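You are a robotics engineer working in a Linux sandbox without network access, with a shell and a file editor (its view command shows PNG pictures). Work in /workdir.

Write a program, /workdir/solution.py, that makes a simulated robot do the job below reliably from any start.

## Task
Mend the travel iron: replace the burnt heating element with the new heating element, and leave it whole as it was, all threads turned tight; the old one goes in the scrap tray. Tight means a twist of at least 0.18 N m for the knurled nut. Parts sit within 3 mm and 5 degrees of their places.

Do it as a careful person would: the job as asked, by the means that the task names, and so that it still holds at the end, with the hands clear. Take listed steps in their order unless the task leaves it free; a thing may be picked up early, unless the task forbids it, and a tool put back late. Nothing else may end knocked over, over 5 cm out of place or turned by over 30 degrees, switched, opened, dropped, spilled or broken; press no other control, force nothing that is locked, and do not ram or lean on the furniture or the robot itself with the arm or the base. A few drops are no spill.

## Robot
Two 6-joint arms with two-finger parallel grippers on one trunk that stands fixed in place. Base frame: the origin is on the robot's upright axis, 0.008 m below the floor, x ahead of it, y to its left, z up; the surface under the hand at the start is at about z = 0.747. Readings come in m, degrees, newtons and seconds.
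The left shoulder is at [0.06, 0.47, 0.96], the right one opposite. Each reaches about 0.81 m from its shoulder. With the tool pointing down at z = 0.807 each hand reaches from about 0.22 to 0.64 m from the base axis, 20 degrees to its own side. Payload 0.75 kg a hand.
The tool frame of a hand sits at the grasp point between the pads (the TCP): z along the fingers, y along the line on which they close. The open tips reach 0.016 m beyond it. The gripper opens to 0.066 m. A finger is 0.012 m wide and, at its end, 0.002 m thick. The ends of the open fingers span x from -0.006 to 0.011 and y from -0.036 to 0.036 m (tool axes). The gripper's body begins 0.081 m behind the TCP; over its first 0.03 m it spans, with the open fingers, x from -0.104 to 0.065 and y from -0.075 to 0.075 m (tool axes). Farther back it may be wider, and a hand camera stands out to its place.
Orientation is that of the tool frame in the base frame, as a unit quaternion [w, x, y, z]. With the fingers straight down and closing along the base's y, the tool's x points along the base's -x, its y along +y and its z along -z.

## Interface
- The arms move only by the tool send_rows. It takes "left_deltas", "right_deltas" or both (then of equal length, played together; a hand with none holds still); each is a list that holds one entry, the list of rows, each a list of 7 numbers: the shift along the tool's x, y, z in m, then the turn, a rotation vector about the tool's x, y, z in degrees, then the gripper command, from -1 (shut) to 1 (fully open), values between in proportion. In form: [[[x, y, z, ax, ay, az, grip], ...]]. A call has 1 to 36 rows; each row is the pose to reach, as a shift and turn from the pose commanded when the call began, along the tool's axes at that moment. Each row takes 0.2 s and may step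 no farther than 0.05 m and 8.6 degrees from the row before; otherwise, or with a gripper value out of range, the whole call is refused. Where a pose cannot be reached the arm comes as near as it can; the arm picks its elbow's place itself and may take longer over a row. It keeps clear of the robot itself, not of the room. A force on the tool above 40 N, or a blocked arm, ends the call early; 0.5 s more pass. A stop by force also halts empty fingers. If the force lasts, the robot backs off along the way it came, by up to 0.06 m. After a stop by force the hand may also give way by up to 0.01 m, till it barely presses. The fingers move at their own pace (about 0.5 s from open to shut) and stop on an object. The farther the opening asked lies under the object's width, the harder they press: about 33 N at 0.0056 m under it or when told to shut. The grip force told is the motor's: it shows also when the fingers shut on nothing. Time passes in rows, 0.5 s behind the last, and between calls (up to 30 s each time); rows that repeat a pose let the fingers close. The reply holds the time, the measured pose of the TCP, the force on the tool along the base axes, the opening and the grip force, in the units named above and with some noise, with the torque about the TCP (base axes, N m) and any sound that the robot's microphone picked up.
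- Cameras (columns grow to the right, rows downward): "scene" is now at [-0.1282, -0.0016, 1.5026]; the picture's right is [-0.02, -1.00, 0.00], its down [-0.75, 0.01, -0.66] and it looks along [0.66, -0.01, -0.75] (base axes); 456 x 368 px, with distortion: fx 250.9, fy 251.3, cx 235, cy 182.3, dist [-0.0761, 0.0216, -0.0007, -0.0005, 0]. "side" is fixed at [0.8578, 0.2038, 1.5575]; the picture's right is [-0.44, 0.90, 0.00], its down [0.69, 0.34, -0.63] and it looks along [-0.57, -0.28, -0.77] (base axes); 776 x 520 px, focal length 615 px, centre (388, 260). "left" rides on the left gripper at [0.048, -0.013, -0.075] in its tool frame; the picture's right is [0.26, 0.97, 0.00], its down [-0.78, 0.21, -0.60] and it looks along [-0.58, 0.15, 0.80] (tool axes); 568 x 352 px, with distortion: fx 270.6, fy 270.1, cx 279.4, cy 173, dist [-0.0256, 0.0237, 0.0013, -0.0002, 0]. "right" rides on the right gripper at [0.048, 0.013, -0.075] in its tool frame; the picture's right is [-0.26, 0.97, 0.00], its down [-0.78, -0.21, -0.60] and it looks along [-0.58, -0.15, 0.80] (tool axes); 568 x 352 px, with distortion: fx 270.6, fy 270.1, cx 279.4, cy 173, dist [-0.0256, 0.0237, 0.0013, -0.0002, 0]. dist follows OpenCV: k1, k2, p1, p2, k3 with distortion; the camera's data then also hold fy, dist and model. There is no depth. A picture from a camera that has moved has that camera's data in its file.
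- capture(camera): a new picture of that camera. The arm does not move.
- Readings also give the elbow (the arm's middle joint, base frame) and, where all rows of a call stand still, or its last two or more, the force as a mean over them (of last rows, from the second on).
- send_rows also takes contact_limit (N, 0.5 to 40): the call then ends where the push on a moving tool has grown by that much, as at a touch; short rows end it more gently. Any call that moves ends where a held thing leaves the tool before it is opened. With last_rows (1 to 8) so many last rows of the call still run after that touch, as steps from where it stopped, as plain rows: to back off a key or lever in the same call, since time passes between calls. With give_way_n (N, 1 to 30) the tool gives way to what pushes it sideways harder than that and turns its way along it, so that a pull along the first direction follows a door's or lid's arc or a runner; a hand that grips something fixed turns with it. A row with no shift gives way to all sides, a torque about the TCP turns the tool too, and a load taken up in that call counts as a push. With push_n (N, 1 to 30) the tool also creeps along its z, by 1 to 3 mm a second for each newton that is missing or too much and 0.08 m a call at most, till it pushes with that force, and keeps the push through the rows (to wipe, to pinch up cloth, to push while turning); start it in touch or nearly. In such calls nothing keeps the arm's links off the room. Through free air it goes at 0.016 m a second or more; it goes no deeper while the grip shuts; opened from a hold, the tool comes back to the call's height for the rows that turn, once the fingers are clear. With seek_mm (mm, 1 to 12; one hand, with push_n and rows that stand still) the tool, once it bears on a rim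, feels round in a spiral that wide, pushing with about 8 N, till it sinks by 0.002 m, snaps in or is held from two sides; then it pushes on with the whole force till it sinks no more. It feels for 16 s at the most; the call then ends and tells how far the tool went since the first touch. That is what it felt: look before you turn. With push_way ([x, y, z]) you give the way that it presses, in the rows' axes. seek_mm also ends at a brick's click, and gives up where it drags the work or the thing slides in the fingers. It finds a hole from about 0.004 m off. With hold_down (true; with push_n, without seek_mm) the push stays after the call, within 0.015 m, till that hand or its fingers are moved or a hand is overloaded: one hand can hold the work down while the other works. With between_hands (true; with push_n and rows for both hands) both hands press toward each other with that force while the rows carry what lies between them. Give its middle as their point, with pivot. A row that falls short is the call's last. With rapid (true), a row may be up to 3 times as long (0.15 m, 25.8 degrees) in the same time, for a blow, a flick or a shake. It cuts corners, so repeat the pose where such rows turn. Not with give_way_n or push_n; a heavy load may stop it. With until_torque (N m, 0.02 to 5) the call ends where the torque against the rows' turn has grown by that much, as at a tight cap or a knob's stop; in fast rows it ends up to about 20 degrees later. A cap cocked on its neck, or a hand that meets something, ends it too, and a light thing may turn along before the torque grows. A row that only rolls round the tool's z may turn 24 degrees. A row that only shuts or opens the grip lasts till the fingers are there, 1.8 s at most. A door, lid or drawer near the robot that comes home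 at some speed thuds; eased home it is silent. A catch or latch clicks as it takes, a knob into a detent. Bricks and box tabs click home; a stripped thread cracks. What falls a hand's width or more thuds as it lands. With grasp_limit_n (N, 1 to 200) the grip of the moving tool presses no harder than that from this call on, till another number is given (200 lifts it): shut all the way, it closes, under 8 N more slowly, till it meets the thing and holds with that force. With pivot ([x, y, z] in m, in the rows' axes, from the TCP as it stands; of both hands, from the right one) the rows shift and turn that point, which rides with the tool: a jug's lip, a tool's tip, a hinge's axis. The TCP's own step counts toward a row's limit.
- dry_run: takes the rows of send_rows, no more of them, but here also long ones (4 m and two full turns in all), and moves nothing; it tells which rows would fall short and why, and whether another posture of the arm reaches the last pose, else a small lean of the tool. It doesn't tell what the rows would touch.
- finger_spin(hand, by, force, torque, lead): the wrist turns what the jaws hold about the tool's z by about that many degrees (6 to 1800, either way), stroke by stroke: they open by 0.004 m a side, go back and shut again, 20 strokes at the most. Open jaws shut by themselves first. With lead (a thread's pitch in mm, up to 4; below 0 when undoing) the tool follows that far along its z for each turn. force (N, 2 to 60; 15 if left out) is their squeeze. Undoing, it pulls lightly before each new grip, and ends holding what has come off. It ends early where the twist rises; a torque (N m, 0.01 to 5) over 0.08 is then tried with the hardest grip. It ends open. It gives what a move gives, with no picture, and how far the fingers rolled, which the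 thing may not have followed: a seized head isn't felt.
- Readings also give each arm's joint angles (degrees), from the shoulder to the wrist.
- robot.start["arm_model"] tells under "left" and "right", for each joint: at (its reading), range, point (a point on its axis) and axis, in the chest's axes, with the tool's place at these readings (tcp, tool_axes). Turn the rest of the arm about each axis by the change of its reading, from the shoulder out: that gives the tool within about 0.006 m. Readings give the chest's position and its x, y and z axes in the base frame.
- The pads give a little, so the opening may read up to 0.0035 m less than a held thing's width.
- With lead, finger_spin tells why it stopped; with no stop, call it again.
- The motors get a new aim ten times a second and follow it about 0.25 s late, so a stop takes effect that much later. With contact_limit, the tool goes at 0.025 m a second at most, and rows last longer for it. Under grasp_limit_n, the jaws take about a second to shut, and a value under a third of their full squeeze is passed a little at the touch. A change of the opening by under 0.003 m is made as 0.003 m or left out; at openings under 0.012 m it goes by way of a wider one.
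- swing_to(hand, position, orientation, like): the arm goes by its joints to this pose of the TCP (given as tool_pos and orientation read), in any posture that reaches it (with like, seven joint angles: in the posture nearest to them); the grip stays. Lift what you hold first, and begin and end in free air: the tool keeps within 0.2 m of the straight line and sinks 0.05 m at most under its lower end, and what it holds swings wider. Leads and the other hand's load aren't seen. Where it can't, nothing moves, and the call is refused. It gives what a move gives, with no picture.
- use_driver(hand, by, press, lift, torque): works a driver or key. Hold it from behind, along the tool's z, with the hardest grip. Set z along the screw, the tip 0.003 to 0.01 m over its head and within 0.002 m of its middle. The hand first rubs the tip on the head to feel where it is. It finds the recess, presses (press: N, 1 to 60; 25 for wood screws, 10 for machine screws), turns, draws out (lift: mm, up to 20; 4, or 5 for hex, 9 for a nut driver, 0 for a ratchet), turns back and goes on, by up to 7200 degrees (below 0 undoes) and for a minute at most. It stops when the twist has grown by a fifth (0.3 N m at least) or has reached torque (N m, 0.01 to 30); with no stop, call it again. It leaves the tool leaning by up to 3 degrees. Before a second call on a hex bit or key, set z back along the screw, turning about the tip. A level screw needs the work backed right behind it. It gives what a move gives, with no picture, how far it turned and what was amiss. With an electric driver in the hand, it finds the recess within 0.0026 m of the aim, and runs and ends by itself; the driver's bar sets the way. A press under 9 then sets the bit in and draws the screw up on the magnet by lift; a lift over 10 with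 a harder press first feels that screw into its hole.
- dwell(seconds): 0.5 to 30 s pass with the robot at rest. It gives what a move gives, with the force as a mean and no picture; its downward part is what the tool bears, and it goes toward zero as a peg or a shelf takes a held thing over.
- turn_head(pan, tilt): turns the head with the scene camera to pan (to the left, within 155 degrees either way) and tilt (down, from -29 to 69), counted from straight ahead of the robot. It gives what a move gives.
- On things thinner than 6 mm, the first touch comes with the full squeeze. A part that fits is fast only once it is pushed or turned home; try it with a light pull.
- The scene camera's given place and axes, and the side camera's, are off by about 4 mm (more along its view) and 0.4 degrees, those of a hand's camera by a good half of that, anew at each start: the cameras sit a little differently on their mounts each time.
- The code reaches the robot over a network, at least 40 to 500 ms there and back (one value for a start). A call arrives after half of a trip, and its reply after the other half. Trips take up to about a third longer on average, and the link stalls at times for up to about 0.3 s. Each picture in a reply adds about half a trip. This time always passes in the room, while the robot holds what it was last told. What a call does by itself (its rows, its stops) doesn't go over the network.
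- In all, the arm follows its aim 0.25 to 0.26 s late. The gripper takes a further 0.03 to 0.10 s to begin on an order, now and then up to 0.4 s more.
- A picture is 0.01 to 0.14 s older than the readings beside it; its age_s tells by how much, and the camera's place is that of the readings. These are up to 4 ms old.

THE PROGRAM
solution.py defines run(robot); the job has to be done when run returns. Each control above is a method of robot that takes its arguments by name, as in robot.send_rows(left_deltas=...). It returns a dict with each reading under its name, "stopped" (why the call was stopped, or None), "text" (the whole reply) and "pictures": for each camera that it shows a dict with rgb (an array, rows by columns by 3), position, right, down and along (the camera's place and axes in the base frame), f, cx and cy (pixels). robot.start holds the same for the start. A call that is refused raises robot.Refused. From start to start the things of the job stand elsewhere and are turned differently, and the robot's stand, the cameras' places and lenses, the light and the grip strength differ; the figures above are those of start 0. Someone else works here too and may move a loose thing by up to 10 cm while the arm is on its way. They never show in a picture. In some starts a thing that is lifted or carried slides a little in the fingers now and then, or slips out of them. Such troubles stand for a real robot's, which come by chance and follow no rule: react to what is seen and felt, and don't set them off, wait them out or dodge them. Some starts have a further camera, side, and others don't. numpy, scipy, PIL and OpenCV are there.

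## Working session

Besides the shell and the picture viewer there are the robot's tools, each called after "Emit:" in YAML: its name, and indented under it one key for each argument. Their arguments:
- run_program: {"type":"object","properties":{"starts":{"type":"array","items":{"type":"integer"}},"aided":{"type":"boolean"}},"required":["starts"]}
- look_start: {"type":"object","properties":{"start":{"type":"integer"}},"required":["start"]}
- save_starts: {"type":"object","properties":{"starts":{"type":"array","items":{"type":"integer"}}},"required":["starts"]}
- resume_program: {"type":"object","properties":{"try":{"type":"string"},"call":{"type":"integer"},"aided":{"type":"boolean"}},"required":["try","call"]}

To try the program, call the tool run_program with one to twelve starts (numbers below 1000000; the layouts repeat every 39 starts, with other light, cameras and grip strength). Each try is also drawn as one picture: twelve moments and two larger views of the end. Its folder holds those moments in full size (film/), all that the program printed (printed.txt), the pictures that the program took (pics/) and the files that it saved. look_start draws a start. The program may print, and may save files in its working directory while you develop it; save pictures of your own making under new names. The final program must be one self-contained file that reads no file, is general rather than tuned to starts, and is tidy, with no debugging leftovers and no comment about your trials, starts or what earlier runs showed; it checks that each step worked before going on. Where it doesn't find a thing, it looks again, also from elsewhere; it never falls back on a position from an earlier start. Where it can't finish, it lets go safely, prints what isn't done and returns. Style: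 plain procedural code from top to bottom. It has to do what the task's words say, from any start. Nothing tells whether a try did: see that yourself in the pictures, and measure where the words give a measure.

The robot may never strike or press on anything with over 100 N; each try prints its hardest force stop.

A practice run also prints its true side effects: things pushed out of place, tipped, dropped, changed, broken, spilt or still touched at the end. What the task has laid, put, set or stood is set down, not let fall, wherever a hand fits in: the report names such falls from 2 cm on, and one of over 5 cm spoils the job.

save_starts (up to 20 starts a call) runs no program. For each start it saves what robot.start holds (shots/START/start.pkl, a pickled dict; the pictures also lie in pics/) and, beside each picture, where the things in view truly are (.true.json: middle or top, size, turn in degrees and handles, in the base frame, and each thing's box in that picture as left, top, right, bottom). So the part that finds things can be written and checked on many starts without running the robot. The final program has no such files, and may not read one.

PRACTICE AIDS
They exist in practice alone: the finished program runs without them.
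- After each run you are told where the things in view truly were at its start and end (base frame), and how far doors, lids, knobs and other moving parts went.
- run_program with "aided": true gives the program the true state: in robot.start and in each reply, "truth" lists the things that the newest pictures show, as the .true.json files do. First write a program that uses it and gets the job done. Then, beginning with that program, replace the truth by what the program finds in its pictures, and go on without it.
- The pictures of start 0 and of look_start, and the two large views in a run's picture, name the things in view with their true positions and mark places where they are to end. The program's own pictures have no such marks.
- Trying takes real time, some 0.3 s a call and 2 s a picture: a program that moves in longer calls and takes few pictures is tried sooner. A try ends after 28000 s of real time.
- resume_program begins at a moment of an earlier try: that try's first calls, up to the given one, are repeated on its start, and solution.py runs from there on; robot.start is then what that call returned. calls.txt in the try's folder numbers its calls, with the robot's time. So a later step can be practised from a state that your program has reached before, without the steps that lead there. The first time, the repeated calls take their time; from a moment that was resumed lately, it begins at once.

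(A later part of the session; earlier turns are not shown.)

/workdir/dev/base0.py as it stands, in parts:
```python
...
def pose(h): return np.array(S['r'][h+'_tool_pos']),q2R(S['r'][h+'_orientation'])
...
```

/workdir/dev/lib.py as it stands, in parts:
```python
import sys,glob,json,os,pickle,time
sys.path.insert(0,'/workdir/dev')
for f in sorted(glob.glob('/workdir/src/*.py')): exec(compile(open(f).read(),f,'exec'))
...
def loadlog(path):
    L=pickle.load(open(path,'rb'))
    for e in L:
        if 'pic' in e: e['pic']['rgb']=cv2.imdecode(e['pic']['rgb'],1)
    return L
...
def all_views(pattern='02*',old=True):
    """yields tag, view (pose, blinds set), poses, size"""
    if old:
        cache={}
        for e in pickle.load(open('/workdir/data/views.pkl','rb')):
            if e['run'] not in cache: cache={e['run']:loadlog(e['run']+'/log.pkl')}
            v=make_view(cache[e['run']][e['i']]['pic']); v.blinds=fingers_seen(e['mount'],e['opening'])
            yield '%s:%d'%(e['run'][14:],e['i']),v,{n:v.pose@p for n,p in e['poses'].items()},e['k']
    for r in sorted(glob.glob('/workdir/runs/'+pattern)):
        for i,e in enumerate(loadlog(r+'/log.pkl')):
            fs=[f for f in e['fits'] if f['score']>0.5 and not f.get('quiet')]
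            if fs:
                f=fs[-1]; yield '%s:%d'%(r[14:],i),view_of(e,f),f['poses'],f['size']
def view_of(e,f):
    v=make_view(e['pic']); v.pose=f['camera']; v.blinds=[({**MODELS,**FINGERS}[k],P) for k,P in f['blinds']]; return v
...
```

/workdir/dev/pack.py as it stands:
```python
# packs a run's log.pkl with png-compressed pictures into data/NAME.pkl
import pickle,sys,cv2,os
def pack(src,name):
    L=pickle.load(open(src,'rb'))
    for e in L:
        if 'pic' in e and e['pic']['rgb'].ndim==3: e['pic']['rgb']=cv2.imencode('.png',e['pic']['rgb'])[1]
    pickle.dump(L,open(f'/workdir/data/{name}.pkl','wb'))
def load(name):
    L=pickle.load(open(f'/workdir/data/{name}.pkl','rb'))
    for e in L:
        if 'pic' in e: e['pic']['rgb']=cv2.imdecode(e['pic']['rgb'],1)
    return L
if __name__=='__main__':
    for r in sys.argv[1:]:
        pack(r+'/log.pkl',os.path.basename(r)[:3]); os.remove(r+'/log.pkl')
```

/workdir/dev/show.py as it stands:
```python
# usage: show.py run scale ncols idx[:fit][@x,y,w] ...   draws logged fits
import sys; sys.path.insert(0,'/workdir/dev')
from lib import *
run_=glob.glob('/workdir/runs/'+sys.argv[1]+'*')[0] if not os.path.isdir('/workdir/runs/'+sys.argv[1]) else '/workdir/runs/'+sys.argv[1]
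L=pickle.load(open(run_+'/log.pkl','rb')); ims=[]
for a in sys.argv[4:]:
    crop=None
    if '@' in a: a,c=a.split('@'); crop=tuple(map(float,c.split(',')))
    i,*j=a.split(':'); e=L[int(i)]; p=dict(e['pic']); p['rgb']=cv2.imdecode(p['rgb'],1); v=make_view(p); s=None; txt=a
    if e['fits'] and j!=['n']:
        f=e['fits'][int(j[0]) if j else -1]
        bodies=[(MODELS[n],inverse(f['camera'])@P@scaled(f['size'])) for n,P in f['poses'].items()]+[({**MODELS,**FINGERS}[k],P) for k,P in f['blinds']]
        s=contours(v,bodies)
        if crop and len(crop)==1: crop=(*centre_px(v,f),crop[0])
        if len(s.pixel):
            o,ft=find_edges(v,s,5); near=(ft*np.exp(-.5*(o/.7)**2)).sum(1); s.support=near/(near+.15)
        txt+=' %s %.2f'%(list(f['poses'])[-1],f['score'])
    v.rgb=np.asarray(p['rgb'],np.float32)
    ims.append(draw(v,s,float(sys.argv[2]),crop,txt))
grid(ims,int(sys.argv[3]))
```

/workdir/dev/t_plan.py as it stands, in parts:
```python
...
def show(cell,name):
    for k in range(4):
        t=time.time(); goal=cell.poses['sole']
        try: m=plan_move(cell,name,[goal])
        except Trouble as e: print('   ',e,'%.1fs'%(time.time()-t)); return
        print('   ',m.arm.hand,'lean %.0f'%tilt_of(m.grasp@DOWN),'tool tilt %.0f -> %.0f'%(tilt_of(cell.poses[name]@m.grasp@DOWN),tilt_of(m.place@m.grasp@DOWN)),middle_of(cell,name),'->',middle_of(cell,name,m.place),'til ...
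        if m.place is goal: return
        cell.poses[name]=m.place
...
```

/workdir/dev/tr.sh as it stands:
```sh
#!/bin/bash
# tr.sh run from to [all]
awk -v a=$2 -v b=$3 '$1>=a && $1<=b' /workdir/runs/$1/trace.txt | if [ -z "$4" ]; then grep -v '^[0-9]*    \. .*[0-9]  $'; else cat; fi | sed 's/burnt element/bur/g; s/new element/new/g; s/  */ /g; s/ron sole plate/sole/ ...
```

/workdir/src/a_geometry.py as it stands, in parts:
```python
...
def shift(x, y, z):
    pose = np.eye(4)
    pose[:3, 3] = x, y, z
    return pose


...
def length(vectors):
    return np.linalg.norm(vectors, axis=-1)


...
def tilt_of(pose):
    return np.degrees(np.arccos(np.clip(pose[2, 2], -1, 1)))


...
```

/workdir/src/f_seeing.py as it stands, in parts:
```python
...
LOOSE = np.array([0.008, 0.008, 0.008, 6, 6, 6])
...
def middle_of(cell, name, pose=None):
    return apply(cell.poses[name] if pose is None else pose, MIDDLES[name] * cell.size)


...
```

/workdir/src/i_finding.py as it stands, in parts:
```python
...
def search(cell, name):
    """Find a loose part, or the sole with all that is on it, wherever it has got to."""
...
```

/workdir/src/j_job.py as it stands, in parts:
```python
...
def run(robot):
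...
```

View /tmp/z.png

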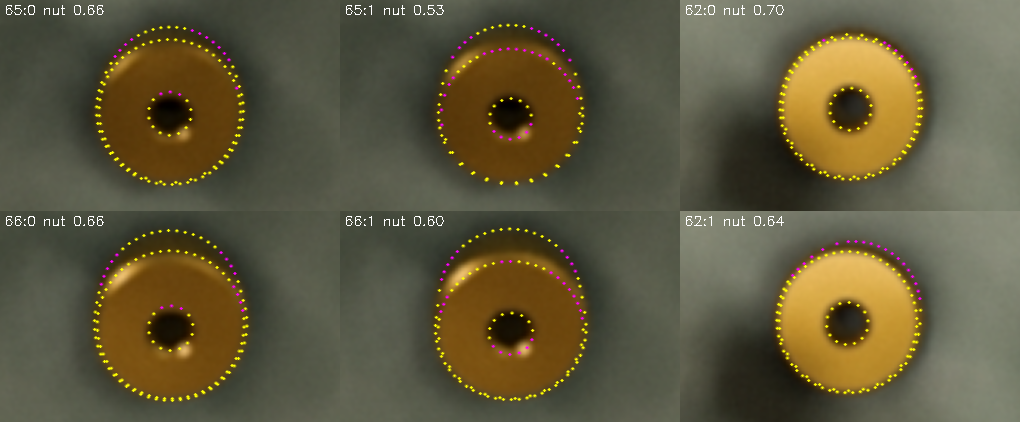

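```bash
cd /workdir; dev/tr.sh 029_start1 276 290 all | grep -v fit | cut -c1-120;  dev/tr.sh 029_start7 236 292 all | grep -v "swing\|recover\|STEP" | cut -c1-130; python3 dev/show.py 029_start1 0.6 3 45 46 47; cp /tmp/z.png /tmp/z1.png
```

```text
276 . r t584 [ 401.5 -230.4 780.8] q5 -94.6 F [-0.7, -0.5, 2.2] Mz 0.03 op65.5 0.0 
276 home_in miss [ 0.8 0.3 1. 0.2 -0.2 0.3] trim [-0.4 -0.5 -0. -0.1 0.1 -0.1] q [ 35.1 30.2 103.8 -0. 46.2 -94.6]
277 . r t586 [ 402.7 -229.3 764.6] q5 -94.7 F [1.5, 0.7, 2.9] Mz 0.05 op65.5 0.1 
278 . r t587 [ 402.8 -230. 764. ] q5 -94.4 F [-0.7, -1.6, 5.2] Mz -0.01 op51.5 32.4 
278 TROUBLE the fingers missed the new
278 recover 
279 . r t588 [ 401.9 -229.3 762.8] q5 -94.7 F [-1.7, -1.3, 2.6] Mz 0.04 op65.5 0.1 
280 . r t591 [ 401.6 -230. 822.6] q5 -94.7 F [-0.3, 0.3, -6.1] Mz 0.03 op65.5 0.0 
281 . r t592 [ 401.6 -230. 822.6] q5 -94.7 F [-0.1, -1.0, -5.7] Mz 0.01 op65.5 0.1 
281 STEP 7 put_on new
281 take_hold right new 
282 . r t594 [ 402.6 -228.8 818.1] q5 -95.4 F [-2.8, -1.8, 1.5] Mz -0.04 op65.5 0.1 
283 . swing r t594 [ 402.6 -228.8 818. ] q5 -95.4 F [0.2, 0.3, 2.8] Mz -0.03 op65.5 0.1 
285 . r t596 [ 391.6 -214.9 794.6] q5 -88.9 F [2.2, 0.8, 3.9] Mz 0.09 op65.5 0.0 
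286 . r t598 [ 390.4 -214.5 782.3] q5 -88.3 F [1.5, -0.2, 4.1] Mz -0.03 op65.5 0.0 
286 home_in miss [-0.6 -0.5 -1. -0.1 0.1 0.3] trim [0. 0. 0. 0. 0. 0.] q [ 37.6 29.8 104.3 0.3 45.5 -88.3]
287 . r t600 [ 390.8 -214.1 764.2] q5 -88.3 F [1.6, 0.2, 3.4] Mz 0.0 op65.5 0.0 
288 . r t601 [ 391.2 -214. 764. ] q5 -88.8 F [-0.1, 0.0, 6.5] Mz -0.01 op57.3 32.5 
288 lift right new
289 . r t603 [ 388.7 -215.9 790.1] q5 -88.4 F [1.0, -0.7, -7.8] Mz -0.06 op57.3 32.7 
290 set_down right 
236 fit 42 sole 0.73 [-2.9 1.2 -0.4 -0. 0. -0. ] tilt0.1 ERR [-2.9 1.9 -0.9] 0 t0
236 take_hold left new 
237 . l t522 [328.2 -4.9 825.2] q5 44.8 F [-6.2, 11.0, 1.6] Mz -0.05 op65.8 0.0 
238 . l t528 [328.3 -93.2 818.8] q5 111.5 F [-4.6, 8.6, 1.3] Mz -0.09 op65.8 0.1 
240 fit 43 new 0.71 [ 0.3 -2.6 0.8 -1.4 -0.4 0. ] tilt1.8 ERR [-1.7 -1.4 0.1] 1 t1
241 . l t530 [328.6 -96.4 795.6] q5 109.3 F [1.9, -3.0, 3.9] Mz -0.1 op65.8 0.0 
242 . l t532 [328.5 -94.9 782.8] q5 108.7 F [-1.6, 1.0, 3.6] Mz -0.08 op65.8 0.0 
242 home_in miss [ 0.6 -0.1 0.8 -0.1 0. 0.1] trim [0. 0. 0. 0. 0. 0.] q [ 58.4 61.6 44.7 22.4 62.8 108.8]
243 . l t534 [329.5 -96.5 764.8] q5 107.6 F [2.3, -3.7, 2.3] Mz -0.09 op65.8 0.1 
244 . l t536 [330.4 -94.5 764.1] q5 107.7 F [-9.9, 14.5, 2.8] Mz 0.11 op41.9 32.9 
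244 TROUBLE the fingers missed the new
245 . l t537 [330.4 -94.5 764.1] q5 107.7 F [-9.4, 14.8, 2.6] Mz 0.09 op61.9 0.1 
246 . l t539 [334.2 -84.2 821.1] q5 108.7 F [5.6, -8.6, -4.8] Mz 0.08 op61.9 0.1 
247 . l t540 [334.7 -83.8 822.8] q5 109.1 F [5.9, -10.0, -3.9] Mz -0.01 op65.9 0.1 
248 . l t546 [330. 25.1 827.5] q5 25.4 F [6.9, -11.0, -3.8] Mz 0.05 op65.9 0.1 
249 . l t552 [324.5 109.6 833.3] q5 -38.8 F [6.4, -12.1, -3.6] Mz 0.1 op65.9 0.0 
251 fit 44 sole 0.73 [ 0.1 0.1 -0.4 -0. 0. -0. ] tilt0.1 ERR [-2.8 2. -1.3] 0 t0
251 take_hold left new 
252 . l t559 [326. -5.2 826.1] q5 44.3 F [-7.6, 11.3, 0.9] Mz -0.09 op65.9 0.1 
253 . l t565 [329.1 -95.4 819.7] q5 110.7 F [0.1, 0.3, 2.6] Mz -0.15 op65.9 0.1 
255 fit 45 new 0.47 [ -9.7 -13.1 -21.9 -12.7 -3. 3.2] tilt14.5 ERR [ 1.6 9.5 -21.8] -1 t1
256 . l t569 [ 318.8 -104.4 771.3] q5 94.1 F [8.7, -14.0, -6.5] Mz -0.13 op65.9 0.1 
257 . l t570 [ 319.2 -106.2 767.2] q5 92.9 F [-5.5, 12.9, 12.4] Mz -0.29 op66.0 0.6 
258 . l t572 [ 316.6 -106. 761.5] q5 93.3 F [-4.2, 10.1, 9.9] Mz -0.25 op66.0 0.4 
259 . l t574 [ 314.4 -104.4 756.3] q5 93.5 F [-7.3, 11.7, 6.3] Mz -0.13 op66.0 0.9 
260 . l t576 [ 316.7 -105.7 761.4] q5 93.6 F [-8.2, 14.2, 9.8] Mz -0.02 op66.0 0.7 
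260 home_in miss [ 0.6 0.6 -0.9 -0.1 0.2 -0.1] trim [ 0. 1.1 -4.1 0.4 -0.2 -0.1] q [59. 56.3 63.9 37.3 39. 93.8]
261 . l t578 [ 317. -110.8 760.5] q5 93.3 F [-10.4, 21.1, 26.7] Mz -0.44 op66.0 0.8 
261 TROUBLE the fingers met something on their way to the new
261 take_hold left new 
262 . l t585 [ 316.6 -107.1 797.6] q5 7.5 F [-7.7, 16.0, 2.0] Mz 0.11 op65.9 0.0 
263 . l t590 [ 316.4 -111.4 798.3] q5 -51.1 F [-8.2, 18.0, 1.0] Mz 0.06 op65.9 0.0 
265 fit 46 new 0.58 [ -6.1 -14.1 11.9 12.9 8.6 -0.2] tilt3.9 ERR [-4.5 -4.6 -9.9] 1 t1
266 . l t593 [292.7 -84.1 784.2] q5 -50.4 F [1.8, -3.0, 2.5] Mz -0.02 op65.9 0.0 
267 . l t596 [292.6 -84.4 773.3] q5 -50.7 F [-5.5, 13.2, 2.7] Mz 0.01 op65.9 0.1 
267 TROUBLE the left arm can't get to [ 0.3 -0.1 0.8]
267 take_hold right new 
269 . l t605 [301.3 489.3 998.1] q5 3.4 F [1.4, 0.0, -5.1] Mz 0.02 op65.9 0.0 
270 . l t607 [ 301.5 582.7 1030.5] q5 3.9 F [-5.4, -2.4, -4.6] Mz 0.02 op65.9 0.0 
272 . r t614 [ 313.4 -128.5 812.9] q5 -13.0 F [-5.3, -6.4, 1.9] Mz 0.04 op66.0 0.1 
274 fit 47 new 0.50 [ 4. 6.1 3.9 10.8 2.7 0.4] tilt12.0 ERR [-0.5 1.5 -6. ] 1 t1
275 . r t617 [ 318. -121.6 790.6] q5 -27.8 F [2.2, 3.3, 2.0] Mz 0.1 op66.0 0.0 
276 . r t619 [ 319.3 -121.2 780.9] q5 -28.6 F [0.4, 1.4, 3.9] Mz 0.11 op66.0 0.0 
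277 . r t621 [ 318.8 -123. 779.3] q5 -28.2 F [1.0, 1.6, 4.9] Mz 0.09 op66.0 0.0 
277 home_in miss [-0.1 0.5 0.3 0.1 0.2 0.1] trim [-0.4 -1. -1. -0.2 0.2 -0.2] q [ 47.6 31.5 103.2 17.9 43.9 -28.2]
278 . r t622 [ 320.1 -122.6 772.8] q5 -27.6 F [-6.9, -10.0, 29.9] Mz -0.26 op65.0 0.1 
278 TROUBLE the fingers met something on their way to the new
278 take_hold right new 
279 . r t627 [ 321.2 -117.1 817.7] q5 -18.1 F [-7.4, -7.9, 0.9] Mz -0.06 op66.0 0.0 
281 fit 48 new 0.65 [ -1.3 -1. 5.2 -10.8 -7.7 -0.3] tilt1.3 ERR [-1.8 0.5 -0.8] 1 t1
282 . r t630 [ 318.4 -115.9 797.6] q5 -7.4 F [-6.8, -8.4, 1.8] Mz -0.02 op66.0 0.0 
283 . r t632 [ 318.9 -115.6 786.5] q5 -7.3 F [2.2, 1.9, 2.7] Mz -0.03 op66.0 0.0 
284 . r t634 [ 316.5 -115.5 785.3] q5 -7.2 F [1.4, -0.3, 3.0] Mz 0.05 op66.0 0.1 
285 . r t636 [ 316.9 -117.6 784.7] q5 -7.4 F [-3.2, -3.5, 2.9] Mz 0.0 op66.0 0.1 
286 . r t638 [ 317.4 -114.9 786.2] q5 -7.7 F [1.3, 1.1, 3.3] Mz 0.02 op66.0 0.0 
287 . r t640 [ 317.3 -118. 784.5] q5 -7.4 F [-4.2, -4.4, 3.5] Mz -0.06 op66.0 0.1 
288 . r t642 [ 319.3 -115.9 785.8] q5 -7.6 F [-0.1, 1.1, 3.4] Mz -0.05 op66.0 0.1 
289 . r t644 [ 318.4 -115.4 786.4] q5 -7.5 F [1.1, 1.6, 2.5] Mz 0.01 op66.0 0.1 
289 home_in miss [-0.6 -0.7 -0.7 -0.4 0.2 -0. ] trim [-0. 0. 0.1 0. -0. -0. ] q [54.8 47.2 73.1 -2.1 83.7 -7.4]
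290 . r t646 [ 316.8 -117.2 766.4] q5 -7.4 F [-5.3, -7.9, 3.6] Mz 0.03 op66.0 0.0 
291 . r t647 [ 317.9 -115.7 767.1] q5 -6.8 F [0.5, 1.3, 4.5] Mz 0.04 op47.6 32.8 
291 lift right new
292 . r t650 [ 316.7 -115.9 796.2] q5 -7.5 F [-0.2, 0.8, -7.7] Mz -0.01 op42.9 32.2 
```

View /tmp/z.png

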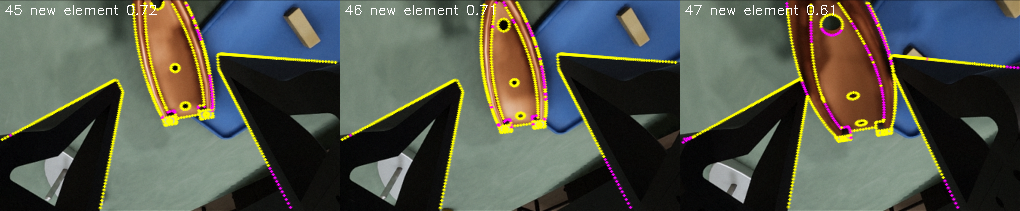

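```bash
cd /workdir; cat > dev/grips.py <<'E'
import glob,re,sys
for r in sorted(sum((glob.glob('/workdir/runs/'+p+'*') for p in sys.argv[2:]),[])):
    L=open(r+'/trace.txt').read().splitlines(); k=1
    for i,l in enumerate(L):
        m=re.search(r'calib size (\S+) table (\S+)',l)
        if m: k=float(m[1])
        if 'take_hold' in l and sys.argv[1] in l:
            fit=None; out=None
            for j in range(i+1,min(i+45,len(L))):
                if 'TROUBLE' in L[j]: break
                if ' fit ' in L[j]: fit=L[j]
                m=re.search(r'\[ *\S+ +\S+ +(\S+) *\] q5.*F (\[.*\]) Mz.*op(\S+) (\S+)',L[j])
                if m and float(m[4])>20:
                    b=re.search(r'F (\[.*\]) Mz',L[j-1]); n=[re.search(r'op(\S+)',x)[1] for x in L[j+1:j+12] if ' op' in x][:4]
                    a=[x for x in L[j+1:j+8] if ' fit ' in x][-1:]
                    print(r[14:].replace('start',''),l.split()[0],l.split()[2][0],l.split()[3][:3],'k%.2f'%k,re.sub(r' +',' ',fit[fit.find('tilt'):]),'Fz',eval(b[1])[2],'w/k %.1f'%(float(m[3])/k),'%.1f'%(float(n[-1])/k) if n else '',re.sub(r' +',' ',a[0][a[0].find('['):a[0].find(']')+1]) if a else ''); break
E
python3 dev/grips.py element 028 029
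```

```text
028_1 252 l bur k1.07 tilt0.2 ERR [ 0.8 -2.8 1.8] -1 t0 Fz 3.5 w/k 56.2 56.2 [ 0.1 -0.5 0.2 0.1 -0. 0.4]
028_1 275 r new k1.07 tilt0.6 ERR [ 0.7 -2.9 1.3] -0 t0 Fz 3.3 w/k 54.4 54.4 [-0.6 0.5 0.3 0.3 -0.1 -0.3]
028_1 301 l new k1.07 tilt0.1 ERR [-0.6 -0.9 1.7] -1 t0 Fz 1.7 w/k 56.2 56.2 [-0.1 0.1 0.1 -0. -0. -0. ]
028_10 236 l bur k0.94 tilt0.2 ERR [1.2 2.3 2.7] 0 t0 Fz 3.5 w/k 50.1 50.1 [-0.2 -0.4 0.2 -0.4 0. -0. ]
028_10 268 l new k0.94 tilt1.0 ERR [2.8 3.2 5.1] -0 t0 Fz 3.5 w/k 57.1 57.1 [-0.1 -0.1 -0.2 -0.2 -0.3 -0.4]
028_6 239 l bur k1.07 tilt0.1 ERR [-0.4 1.4 0.3] 1 t0 Fz 4.7 w/k 56.8 50.8 [ 0.5 7.7 -4.5 -0.6 0.1 5.8]
028_6 267 r new k1.07 tilt9.2 ERR [1.2 2.7 1.3] 1 t10 Fz 3.9 w/k 55.3 55.3 [-7.4 -0. -1.4 0.2 0.1 -1.6]
028_6 295 l new k1.07 tilt0.1 ERR [-3.8 -1.1 0.5] 1 t0 Fz 4.6 w/k 57.0 57.0 [-0.1 -0.1 -0. -0. -0. -0.1]
028_9 236 l bur k1.05 tilt0.1 ERR [-6. 0.9 -1.1] -1 t0 Fz 2.8 w/k 56.7 56.7 [ 0. -0.7 -0.2 0.3 0. -0.1]
028_9 265 r new k1.05 tilt1.4 ERR [-5. 1.8 1.6] -0 t1 Fz 3.8 w/k 50.2 50.2 [ 0. -0. -0. 0. -0. -0.]
029_1 243 l bur k1.07 tilt0.2 ERR [-0.2 -3.1 2.2] -0 t0 Fz 3.3 w/k 56.3 50.4 [ 0.2 -0.9 -0. 0.3 0.1 0.1]
029_1 266 r new k1.07 tilt0.8 ERR [ 0.9 -2.9 1.9] -0 t0 Fz 2.9 w/k 48.3 61.4 
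029_1 281 r new k1.07 tilt0.5 ERR [ 0.6 -2.7 1.4] -0 t0 Fz 3.4 w/k 53.7 18.7 [ -2.7 3.1 -0.4 -15.7 -12.9 -2.4]
029_1 301 r new k1.07 tilt9.4 ERR [ 1.1 -0.6 -3.8] 1 t12 Fz 3.8 w/k 54.8 54.8 [ 0.5 -0. 5.5 -2.6 -0.7 -0.4]
029_1 325 l new k1.07 tilt0.1 ERR [-0.2 -1.4 2.3] -0 t0 Fz 4.3 w/k 56.7 56.7 [ 0.1 -0.1 0. -0. -0. -0.1]
029_11 257 l bur k0.95 tilt0.1 ERR [ 1.1 -1. 1. ] -0 t0 Fz 2.9 w/k 56.7 56.7 [-0.3 0.4 -0. 0.2 0.1 -0. ]
029_11 282 r new k0.95 tilt11.7 ERR [ 0.8 -1.8 2.6] 0 t12 Fz 2.8 w/k 53.6 53.6 [-2.1 -3. 0.2 0.2 0.6 1.9]
029_11 306 r new k0.95 tilt0.1 ERR [ 1.5 -2.2 1.9] 0 t0 Fz 2.3 w/k 56.7 56.7 [ 0.5 1.5 -0.2 0.4 -0.2 0.1]
029_2 252 l bur k0.97 tilt0.2 ERR [-5.2 -0.5 0.8] 0 t0 Fz 3.2 w/k 51.7 51.7 [-0.5 0.3 0.4 -0.6 -0.5 0.1]
029_2 275 r new k0.97 tilt2.1 ERR [-6. 0.4 2. ] 0 t1 Fz 3.6 w/k 51.1 51.1 [-1.6 -0.1 -0.2 0.7 0. 3.2]
029_2 301 l new k0.97 tilt0.1 ERR [-5.3 0.2 1.5] 0 t0 Fz 2.4 w/k 56.3 56.3 [-0. 0.1 -0.1 -0.1 -0.1 -0. ]
029_3 232 l bur k0.94 tilt0.2 ERR [-0.5 -5.5 0.1] -1 t0 Fz 3.1 w/k 56.3 56.3 [-0.1 0. 0.1 0.1 0.3 -0. ]
029_3 255 r new k0.94 tilt10.8 ERR [-3. -3.2 1.2] -1 t10 Fz 3.7 w/k 54.0 54.0 [ 0.1 -0.3 1. 1.1 0.4 0.1]
029_3 282 l new k0.94 tilt0.1 ERR [-2.2 -0.6 -0.2] -1 t0 Fz 3.8 w/k 56.0 56.0 [-0.1 0.1 -0. -0.1 -0.1 -0. ]
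029_4 214 r bur k0.99 tilt0.2 ERR [0.2 5.3 0.6] -1 t0 Fz 3.4 w/k 56.1 56.1 [ 0.6 -0.1 0.5 -0.1 -0.2 0.3]
029_4 235 l bur k0.99 tilt0.1 ERR [1.5 3.7 1.1] -1 t0 Fz 3.1 w/k 50.3 50.1 [-0.9 -1.7 -0.4 7.5 4.6 -1.5]
029_4 262 r new k0.99 tilt5.9 ERR [ 3. 3.8 -3.9] -1 t9 Fz 3.5 w/k 55.4 55.4 [-0.2 0.3 4.3 -0.7 3.2 0.6]
029_4 289 r new k0.99 tilt0.1 ERR [-1.5 2.9 -0.3] -1 t0 Fz 3.5 w/k 55.8 55.8 [-0.1 -0.1 0. 0.1 -0.2 0.1]
029_5 253 l bur k0.95 tilt0.3 ERR [0.8 3.2 6.5] -0 t0 Fz 3.3 w/k 52.8 52.8 [-0.3 0.4 -1.3 0. -0.2 0.4]
029_5 280 r new k0.95 tilt23.7 ERR [-0.4 5.6 -2.8] -2 t19 Fz 12.7 w/k 56.2 55.8 [ 4.7 -2.6 6.8 -4.2 -4.9 0.6]
029_5 304 r new k0.95 tilt0.0 ERR [-1.3 6.5 5.8] -0 t0 Fz 2.4 w/k 50.2 50.2 [ 0. -0. -0.2 -0.1 0. -0.2]
029_7 204 l bur k0.94 tilt0.1 ERR [-2. 1.7 -0.5] 1 t0 Fz 2.8 w/k 56.2 56.2 [ 0.1 0.9 0.6 -0.4 -0.2 0.3]
029_7 236 l new k0.94 tilt1.8 ERR [-1.7 -1.4 0.1] 1 t1 Fz 2.3 w/k 44.6 70.1 
029_7 278 r new k0.94 tilt1.3 ERR [-1.8 0.5 -0.8] 1 t1 Fz 3.6 w/k 50.6 45.6 [ -8.4 -15.2 -3.2 3.9 -2.5 -0.5]
029_7 310 l new k0.94 tilt0.1 ERR [-0.4 1.9 0.6] 1 t0 Fz 4.7 w/k 56.0 56.0 [-0.2 0.2 -0.3 -0.2 -0.3 0. ]
029_8 207 l bur k0.95 tilt0.2 ERR [2.4 2.4 1.7] 0 t0 Fz 3.8 w/k 56.7 51.0 [ 0.4 -0.3 0.2 -0.3 -0.1 0. ]
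029_8 235 l new k0.95 tilt11.1 ERR [6.2 2.2 2.2] 1 t11 Fz 2.5 w/k 49.5 49.5 [ 0.2 -0.3 -0.3 -0.1 -8.3 1.2]
029_8 259 l new k0.95 tilt0.2 ERR [7.4 3.2 3. ] -0 t0 Fz 3.1 w/k 56.4 56.4 [ 0.3 0.2 -0.3 -0.1 -0.7 0.2]
```

```bash
cd /workdir; cat > dev/t_loose.py <<'E'
import sys; sys.path.insert(0,'/workdir/dev')
from lib import *
name=sys.argv[1]; D=[]
for r in sorted(sum((glob.glob('/workdir/runs/'+p+'*') for p in sys.argv[2:]),[])):
    for i,e in enumerate(loadlog(r+'/log.pkl')):
        fs=[f for f in e['fits'] if list(f['poses'])==[name] and not f['quiet'] and (f['spread']==LOOSE).all()]
        ts=[t for t in e['truth'] or [] if name.split()[0] in t['name']]
        if fs and ts: D.append(('%s:%d'%(r[14:].replace('start',''),i),view_of(e,fs[0]),fs[0],ts[0]))
pickle.dump(D,open('/tmp/loose.pkl','wb'))
for tag,v,f,t in D:
    cell=Record(size=f['size'],stack=[],poses={}); g=f['poses'][name]; o=[]
    def d(p,s): return '%.2f %s t%.0f'%(s,((middle_of(cell,name,p)-t['centre'])*1e3).round().astype(int),tilt_of(p))
    ray=v.pose[:3,3]-middle_of(cell,name,g); ray/=length(ray)
    R=[fit(cell,v,{name:shift(*ray*z)@g},LOOSE) for z in (0,0.007,-0.007)]
    b=max(R,key=lambda r:r[1])
    if b[1]>f['score']+0.02 or abs(tilt_of(g)-t['tilt'])>2.5: print(tag,'true tilt',t['tilt'],'|',d(g,f['score']),'|',' | '.join(d(p[name],s) for p,s in R))
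print(len(D))
E
python3 dev/t_loose.py "new element" 028 029
```

```text
028_1:49 true tilt 0 | 0.54 [ 3  3 -7] t3 | 0.54 [ 3  3 -7] t4 | 0.54 [ 3  3 -7] t4 | 0.54 [ 3  3 -7] t4
029_1:50 true tilt 12 | 0.60 [ 1 -1 -4] t9 | 0.60 [ 1 -1 -4] t9 | 0.60 [ 1 -1 -4] t9 | 0.60 [ 1 -1 -4] t9
029_1:53 true tilt 0 | 0.54 [ 3  2 -6] t4 | 0.54 [ 3  2 -7] t4 | 0.55 [ 3  2 -7] t4 | 0.55 [ 3  2 -7] t4
029_11:48 true tilt 0 | 0.53 [ 3 -2 -2] t15 | 0.57 [ 2 -2 -1] t18 | 0.57 [ 2 -2  0] t19 | 0.57 [ 2 -2 -1] t18
029_11:50 true tilt 0 | 0.57 [ 4 -1 -4] t13 | 0.58 [ 3 -2 -2] t17 | 0.57 [ 3 -2 -2] t16 | 0.58 [ 3 -2 -2] t17
029_3:14 true tilt 10 | 0.58 [ 0 -5 -4] t10 | 0.59 [ 0 -6 -4] t11 | 0.64 [-2 -5  1] t8 | 0.58 [ 0 -6 -5] t12
029_4:47 true tilt 9 | 0.54 [ 3  4 -4] t6 | 0.54 [ 3  4 -4] t6 | 0.54 [ 3  4 -4] t6 | 0.54 [ 3  4 -4] t6
029_4:50 true tilt 0 | 0.61 [-1  5 -6] t4 | 0.60 [-1  5 -7] t4 | 0.62 [-1  5 -6] t5 | 0.61 [-1  5 -8] t4
029_5:47 true tilt 19 | 0.61 [ 0  6 -3] t24 | 0.61 [ 0  5 -3] t24 | 0.61 [ 0  5 -3] t24 | 0.61 [ 0  5 -3] t24
029_5:50 true tilt 0 | 0.59 [ 2 10 -4] t4 | 0.57 [  5  11 -11] t8 | 0.59 [ 2 10 -4] t5 | 0.56 [  6  11 -12] t8
029_7:45 true tilt 1 | 0.47 [  2  10 -22] t14 | 0.55 [ -3   3 -19] t12 | 0.56 [ -3   3 -17] t12 | 0.53 [  0   8 -24] t20
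029_7:46 true tilt 1 | 0.58 [ -5  -5 -10] t4 | 0.60 [-3 -2 -5] t1 | 0.60 [-3 -2 -5] t1 | 0.60 [-3 -2 -5] t1
029_7:47 true tilt 1 | 0.50 [ 0  2 -6] t12 | 0.49 [ 0  1 -6] t13 | 0.48 [ 0  1 -6] t13 | 0.49 [ 0  2 -6] t13
029_7:51 true tilt 0 | 0.56 [-1  2 -5] t12 | 0.56 [-1  2 -5] t13 | 0.57 [-1  2 -5] t13 | 0.56 [-1  2 -5] t13
51
```

```bash
cd /workdir; cat > dev/mshow.py <<'E'
# usage: mshow.py scale ncols run/idx[:fit][@w] ...
import sys,subprocess,cv2,numpy as np
ims=[]
for a in sys.argv[3:]:
    r,i=a.split('/'); subprocess.run(['python3','/workdir/dev/show.py',r.replace('_','_start'),sys.argv[1],'1',i]); ims.append(cv2.imread('/tmp/z.png'))
n=int(sys.argv[2])
while len(ims)%n: ims.append(ims[0]*0)
cv2.imwrite('/tmp/z.png',np.vstack([np.hstack(ims[i:i+n]) for i in range(0,len(ims),n)]))
E
python3 dev/mshow.py 1 2 029_4/47:0@380 029_11/48:0@380 029_7/45:0@380 029_1/50:0@380
```

```text
(no output)
```

View /tmp/z.png

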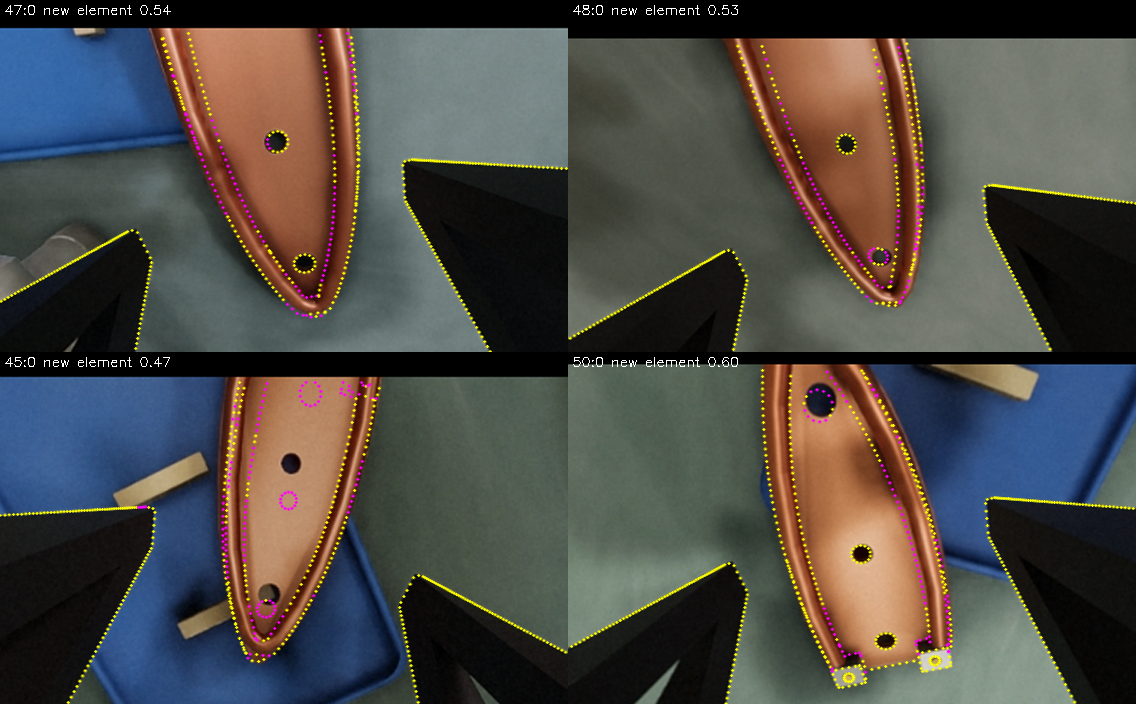

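```bash
cd /workdir; dev/tr.sh 029_start3 361 366 all | cut -c1-130; echo; dev/tr.sh 029_start11 76 100 all | grep -v swing| cut -c1-110; echo;  dev/tr.sh 029_start5 186 200 all | grep -v swing | cut -c1-120; grep "calib " runs/029_start*/trace.txt | cut -c6-130
```

```text
361 . l t714 [513.6 163.6 857.4] q5 130.1 F [-12.8, 9.7, -0.5] Mz -0.03 op23.5 33.0 
362 . l t717 [505.3 137. 837.9] q5 158.3 F [6.3, -5.5, 1.7] Mz -0.01 op23.5 32.6 
363 . swing l t718 [503.8 138. 833.8] q5 158.3 F [11.6, -8.3, -0.5] Mz 0.0 op23.5 32.3 
364 fit 62 nut 0.68 [-0.1 0. 0. 0.1 0. 0.1] tilt0.5 ERR [-0.4 -5. -1.5] -160 t2
364 fit 62 nut 0.71 [-0. -0.1 0.3 1.2 0.3 0.7] tilt1.4 ERR [-0.3 -5.1 -1.3] -159 t2
364 fit 62 sole+new+hood 0.65 [-0.2 -0.8 0.1 0. -0. 0. ] tilt0.1 ERR [ 0.5 -6.1 -0.4] -2 t0
365 . l t720 [506.2 136.3 828. ] q5 158.4 F [-8.1, 6.7, 0.9] Mz 0.01 op23.5 32.5 
366 . l t723 [506.7 137.3 826.6] q5 158.8 F [-14.4, 10.8, -0.5] Mz -0.02 op23.5 33.6 
366 TROUBLE the left arm can't get to [0.5 0.1 0.8]
366 recover 
366 park left
366 set_down left 

76 . r t189 [344.4 -50.2 771.7] q5 30.0 F [-5.2, -3.4, 30.1] Mz -0.56 op8.1 0.1 
77 . l t190 [328.5 41.8 825.1] q5 -9.5 F [1.0, -2.4, -16.3] Mz -0.04 op20.7 33.4 
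78 . r t191 [344.4 -50.2 772. ] q5 30.2 F [-0.1, 0.7, -0.1] Mz -0.17 op8.1 0.0 STOP stopped in row 3 (right ha
79 . l t193 [328.1 43. 822.9] q5 -9.4 F [-2.9, 5.1, 9.6] Mz -0.02 op20.7 33.2 
80 . r t194 [344.1 -49.2 773.3] q5 30.2 F [-1.4, 0.0, 1.8] Mz -0.08 op8.1 0.0 
81 . r t198 [ 273.2 -181.6 848.4] q5 26.3 F [5.2, 4.0, -5.7] Mz -0.14 op8.1 0.0 
83 . r t205 [ 284.9 -380.9 945.7] q5 5.7 F [0.1, 0.7, -6.4] Mz -0.2 op65.9 0.1 
84 . r t210 [ 297.9 -580. 1030.1] q5 2.4 F [-5.9, 2.3, -4.5] Mz -0.02 op65.9 0.1 
85 TROUBLE stopped in row 3 (right hand): the force on the tool passed its limit at 40 N (the readings are fro
85 recover 
86 . l t213 [327. 45.8 816.3] q5 -9.3 F [0.4, -0.7, 3.5] Mz 0.0 op40.7 0.0 
87 . l t215 [324.1 49.8 854.3] q5 -9.3 F [0.5, -1.4, -6.8] Mz 0.01 op40.7 0.0 
88 . l t216 [324.3 49.6 855.2] q5 -9.3 F [2.2, -3.8, -4.1] Mz 0.03 op65.9 0.0 
88 STEP 3 take_off handle
88 pull_handle 
88 take_hold left handle 
89 . l t218 [324.6 48.6 853.8] q5 -9.3 F [0.9, -1.2, 3.6] Mz 0.0 op65.9 0.1 
91 fit 17 sole+bur+hood+nut+handle 0.71 [-1.6 2.9 0. -0. 0. 0.4] tilt0.1 ERR [ 1.4 -1.1 2. ] -0 t0
92 . l t221 [327.4 44. 849.5] q5 -9.2 F [3.4, -5.1, 2.6] Mz -0.04 op41.8 0.0 
93 . l t223 [328.4 42.6 842.1] q5 -9.2 F [0.8, -1.8, 2.9] Mz -0.03 op41.8 0.0 
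94 . l t225 [325.9 46.1 839.1] q5 -8.8 F [-3.7, 5.8, 1.1] Mz 0.04 op41.8 0.2 
95 . l t227 [326.4 42.8 844.3] q5 -9.4 F [1.8, -2.2, 3.4] Mz 0.0 op41.8 0.0 
96 . l t229 [327.2 43.1 843.1] q5 -8.9 F [1.4, -0.4, 3.4] Mz 0.01 op41.8 0.0 
96 home_in miss [-0.2 0.6 -1.3 -0.1 0.1 -0.2] trim [-0.3 -0.1 0.1 0.1 0.1 -0.1] q [58. 38.5 74.1 -0. 69.3 -8.8
97 . l t231 [326.9 43.8 824.9] q5 -8.8 F [-0.3, 0.2, 2.3] Mz 0.05 op41.8 0.0 
98 . l t232 [327.3 44.1 824.7] q5 -8.8 F [-0.2, -1.0, 3.1] Mz 0.01 op21.5 33.0 
99 . r t239 [ 283.3 -343.3 932.6] q5 9.3 F [1.9, -1.4, 4.7] Mz 0.24 op7.0 0.0 
100 . r t244 [ 273.6 -177.3 850.1] q5 27.1 F [-0.5, 0.9, 4.0] Mz -0.17 op7.0 0.1 

186 . l t436 [364.5 30.7 809. ] q5 -154.5 F [6.6, -10.2, 10.4] Mz -0.03 op23.4 33.7 
187 . l t439 [365.5 31.6 808.9] q5 -139.4 F [-1.6, 0.5, 10.4] Mz -0.02 op23.4 33.6 
188 . l t442 [362.2 29.2 808.8] q5 155.5 F [2.5, -3.9, 7.3] Mz 0.01 op23.4 32.7 
188 true avel iron hood [0.35, 0.017, 0.768] -134.0 0 [0.751, 0.784]
188 true knurled nut [0.361, 0.03, 0.792] 105.0 1 [0.785, 0.798]
189 . l t443 [361.8 29.7 808.8] q5 155.8 F [-5.9, 8.2, 1.9] Mz -0.04 op23.4 32.5 
190 . l t445 [361.6 30.3 808.9] q5 155.9 F [-4.6, 6.2, -0.1] Mz -0.02 op42.3 0.0 
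191 . l t446 [363.1 32.1 828.2] q5 155.6 F [0.5, 0.4, -5.3] Mz -0.02 op42.3 0.0 
193 . l t451 [365.4 30.7 832. ] q5 -154.0 F [4.7, -7.6, -3.8] Mz -0.02 op42.3 0.0 
194 fit 29 sole+bur+hood+nut 0.47 [ 0.9 -0.1 -0.1 -0. -0. 2.5] tilt0.2 ERR [ 1.4 -0.3 7.1] -0 t0
194 fit 29 nut 0.63 [-0.1 0.6 0.7 0. -0. -0. ] tilt0.2 ERR [ 1.6 -0. 6.4] 120 t0
194 on pins nut 5.115175384252324
195 . l t454 [365. 32. 810.4] q5 -154.2 F [1.7, -1.7, 3.9] Mz -0.02 op42.3 0.1 
195 home_in miss [-0.9 -0.2 -0.8 0.3 0.5 0.2] trim [0. 0. 0. 0. 0. 0.] q [ 54.8 45.9 66.9 1.1 67.2 -154.1]
196 . l t455 [366.3 33. 809. ] q5 -154.4 F [-3.1, 5.0, 1.3] Mz -0.01 op0.0 26.0 
196 TROUBLE the fingers missed the nut
196 recover 
197 . l t457 [366. 33.9 808.9] q5 -154.4 F [-5.6, 8.6, -1.2] Mz -0.05 op19.9 0.1 
198 . l t459 [364.5 32.5 868.3] q5 -154.1 F [-0.2, 0.5, -5.7] Mz 0.07 op19.9 0.0 
199 . l t461 [364.5 32.3 868.7] q5 -154.1 F [2.8, -2.2, -4.6] Mz -0.03 op66.1 0.1 
199 STEP 4 take_off nut
199 undo_nut 
200 . l t462 [365.1 31.4 867.3] q5 -154.1 F [2.1, -2.4, 4.1] Mz 0.01 op66.1 0.1 
029_start1/trace.txt:46  calib size 1.0668 table 0.7332 [ 1.2  0.  -0.1 -1.4 -1.9  1.8] [-0.3  0.2 -0.5 -0.2  1.1 -2.8]
029_start11/trace.txt:46  calib size 0.9526 table 0.7327 [ 0.8 -0.1 -0.3 -0.  -1.5 -2.5] [-0.3 -0.2  0.2  0.6 -0.6 -2.1]
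029_start2/trace.txt:46  calib size 0.9680 table 0.7450 [-0.8 -0.1 -0.1  2.7  1.4  2. ] [ 0.3  0.1 -0.3 -0.5  1.5 -3. ]
029_start3/trace.txt:46  calib size 0.9357 table 0.7493 [ 1.3  0.   0.1 -1.4 -1.6 -2.8] [-0.6 -0.2 -0.1  0.7  1.7 -2.3]
029_start4/trace.txt:46  calib size 0.9926 table 0.7471 [ 0.5  0.1 -0.1 -2.1 -0.3 -1. ] [ 0.8  0.2 -0.4 -0.7 -0.8 -0.3]
029_start5/trace.txt:47  calib size 0.9541 table 0.7471 [ 0.8 -0.4  0.2 -1.5 -0.4 -1. ] [-0.5 -0.3 -0.2  3.3 -0.7  2. ]
029_start7/trace.txt:46  calib size 0.9399 table 0.7343 [-0.7 -0.   0.1  1.4  0.9 -3.5] [ 0.8  0.2  0.  -1.3 -0.6  3.5]
029_start8/trace.txt:48  calib size 0.9455 table 0.7372 [-2.8 -0.5  0.2  5.7  0.1  1. ] [-1.1 -0.1 -0.2  3.7 -1.1 -3.1]
```

```bash
cd /workdir; dev/tr.sh 029_start3 386 412 all | grep -v "true\| fit " | cut -c1-130; dev/tr.sh 029_start11 68 76 all | cut -c1-100;  dev/tr.sh 029_start11 101 116 all | cut -c1-100
```

```text
386 . l t769 [522. 265.4 787.5] q5 17.3 F [-2.3, 1.4, 2.1] Mz 0.0 op42.1 0.1 
387 . l t771 [521.6 262.3 787.2] q5 17.6 F [0.2, -1.6, 3.2] Mz -0.01 op42.1 0.0 
388 . l t773 [522.4 265.7 787. ] q5 17.2 F [0.4, -0.5, 4.0] Mz -0.03 op42.1 0.1 
389 . l t775 [519.7 264.5 784.8] q5 17.6 F [-5.6, 2.1, 2.9] Mz -0.02 op42.1 0.1 
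390 . l t777 [522.2 264.9 788.3] q5 17.3 F [0.3, 0.2, 2.6] Mz 0.05 op42.1 0.1 
390 home_in miss [-0.6 -0.5 -1.2 -0.2 0.3 0.4] trim [ 0.1 -0.3 0.6 0.1 -0. -0. ] q [23.6 43.5 76.3 1. 61.5 17.3]
391 . l t779 [521. 265.2 769.1] q5 17.3 F [-2.0, 1.3, 2.8] Mz 0.05 op42.1 0.2 
392 . l t780 [521. 265.4 768.8] q5 17.3 F [-5.3, 2.8, 4.1] Mz -0.01 op22.1 33.2 
392 lift left nut
393 . l t782 [522.3 264.9 796.9] q5 17.4 F [2.6, -1.1, -5.7] Mz 0.03 op22.1 32.8 
395 . l t789 [511.9 156. 843.3] q5 133.1 F [-11.8, 8.5, -1.1] Mz 0.04 op22.1 33.4 
396 . l t792 [511.3 133.6 842.2] q5 157.4 F [0.6, 0.1, 2.4] Mz 0.02 op22.1 33.0 
397 . swing l t792 [510.7 134.1 838.4] q5 157.4 F [-7.3, 5.6, 1.3] Mz 0.0 op22.1 33.6 
399 . l t795 [512.7 132.2 827. ] q5 157.2 F [0.2, 0.4, 1.6] Mz 0.04 op22.1 33.5 
399 home_in miss [-0.3 -0.1 -0.2 0.1 0.1 -0.1] trim [0. 0. 0. 0. 0. 0.] q [ 36.2 53.5 48.7 1.6 79.1 157.3]
400 . l t796 [511.9 131.9 817.1] q5 157.2 F [1.9, -0.4, 2.5] Mz 0.0 op22.1 32.9 
400 touched 14.0 [-0.2 -0.6 9.3 -0. -0.1 0.1]
401 . l t798 [511.9 132.2 815.2] q5 157.0 F [-9.2, 7.6, 10.3] Mz -0.03 op21.9 32.6 
401 entered nut 0 14.0 [-0.5 -0.2 7.4 0.1 0. -0.2]
402 . l t799 [511.8 132.2 815.2] q5 156.9 F [1.3, -0.1, 9.2] Mz 0.0 op21.9 32.8 
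403 . l t802 [514. 133. 814.2] q5 -152.3 F [6.6, -4.0, 7.7] Mz 0.01 op21.6 33.5 
403 height nut 6.429692370268629
404 . l t803 [511.9 132.8 810.9] q5 -152.7 F [0.8, 0.2, 3.0] Mz 0.04 op41.6 0.0 
405 . l t805 [511.8 132.5 874.2] q5 -153.0 F [4.8, -4.2, -5.6] Mz -0.01 op41.6 0.0 
406 . l t807 [512.8 131.8 877.7] q5 -153.0 F [-1.3, 0.4, -4.5] Mz 0.05 op65.6 0.1 
407 on pins nut 6.986686373161577
407 recover 
407 STEP 10 tighten nut
408 . l t814 [512.4 133.5 871.6] q5 -49.8 F [16.2, -10.7, -0.5] Mz 0.03 op65.6 0.1 
409 . l t820 [513. 133.8 871.3] q5 121.0 F [14.0, -10.6, -0.2] Mz -0.02 op65.6 0.2 
410 . l t824 [511.5 135.3 867.3] q5 157.6 F [8.3, -6.3, -2.2] Mz -0.04 op65.6 0.1 
411 . swing l t824 [511.5 135.3 867.3] q5 157.7 F [1.9, -1.6, -3.7] Mz 0.01 op65.6 0.0 
68 . r t171 [ 284.8 -345.5 933.4] q5 9.0 F [1.6, -1.3, 3.8] Mz 0.22 op8.1 0.1 
69 . r t177 [ 275. -180.4 849.6] q5 26.2 F [1.6, 0.2, 3.7] Mz 0.01 op8.1 0.0 
70 . swing r t178 [ 275. -180.4 849.6] q5 26.2 F [1.4, 0.9, 0.9] Mz -0.09 op8.1 0.2 
71 . r t182 [346.1 -49.6 773.5] q5 29.7 F [-4.8, -5.4, 5.5] Mz -0.02 op8.1 0.2 
72 . r t184 [345.7 -49.7 772.6] q5 29.9 F [-4.4, -4.9, 18.7] Mz -0.57 op8.1 0.0 
73 . l t185 [328.1 42.3 824.1] q5 -9.8 F [-1.9, 3.8, -11.6] Mz 0.01 op20.7 32.6 
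74 . r t186 [344.9 -50.3 771.8] q5 30.4 F [-4.8, -4.3, 22.9] Mz -0.39 op8.1 0.2 
75 . l t188 [328.4 42.5 824.5] q5 -9.6 F [1.3, -1.2, -13.6] Mz -0.02 op20.7 32.8 
76 . r t189 [344.4 -50.2 771.7] q5 30.0 F [-5.2, -3.4, 30.1] Mz -0.56 op8.1 0.1 
101 . swing r t245 [ 273.4 -177.4 850. ] q5 27.1 F [-0.2, 0.6, 3.3] Mz -0.05 op7.0 0.1 
102 . r t250 [343.3 -45.9 773.7] q5 31.1 F [-4.2, -4.7, 5.6] Mz -0.01 op7.0 0.0 
103 . r t251 [343.8 -46.4 772.1] q5 31.0 F [-2.2, -2.5, 15.1] Mz -0.28 op7.0 0.1 
104 . l t252 [326.4 45.1 824.6] q5 -8.8 F [2.5, -1.8, -10.8] Mz 0.02 op21.5 32.9 
105 . r t254 [343.1 -47. 771.5] q5 31.3 F [-5.8, -5.5, 25.5] Mz -0.61 op7.0 0.0 
106 . l t255 [326.3 45.4 825. ] q5 -9.0 F [-0.1, 0.2, -13.9] Mz -0.05 op21.5 33.0 
107 . r t256 [342.3 -47.2 771.3] q5 31.2 F [-1.3, -1.6, 19.5] Mz -0.32 op7.0 0.0 HEARD pop
108 . l t258 [330. 39.8 839.4] q5 -9.0 F [1.9, -3.2, -5.4] Mz 0.0 op21.5 32.8 
108 lift left handle
109 . l t259 [329. 42.2 841.4] q5 -9.1 F [5.3, -9.3, -3.2] Mz 0.02 op21.5 33.2 
110 fit 18 handle 0.58 [-0.1 0.3 0.1 0.1 0. -0.1] tilt0.6 ERR [ 2.3 -1.4 1.3] -1 t0
110 fit 18 handle 0.73 [-0.5 0.4 1.2 1.2 0.4 0.3] tilt0.9 ERR [ 2. -1.3 2.4] -0 t0
111 . l t261 [329.1 42.2 841.5] q5 -9.1 F [6.0, -9.5, -5.6] Mz 0.02 op21.5 33.0 
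112 . r t263 [342.7 -46. 773.4] q5 29.9 F [-3.4, -2.8, 3.9] Mz -0.03 op7.0 0.0 
113 . r t266 [ 274.1 -177.1 850.3] q5 26.9 F [5.4, 4.2, -6.5] Mz -0.14 op7.0 0.1 
114 . r t273 [ 284.6 -379.3 946. ] q5 6.0 F [-0.3, 1.8, -5.6] Mz -0.2 op65.9 0.0 
115 . r t279 [ 297.8 -580.6 1030. ] q5 2.1 F [-5.1, 1.8, -4.7] Mz -0.02 op65.9 0.0 
116 . swing r t279 [ 297.8 -580.6 1030. ] q5 2.2 F [-5.3, 1.9, -4.0] Mz -0.02 op65.9 0.0 
116 park left
116 set_down left 
```

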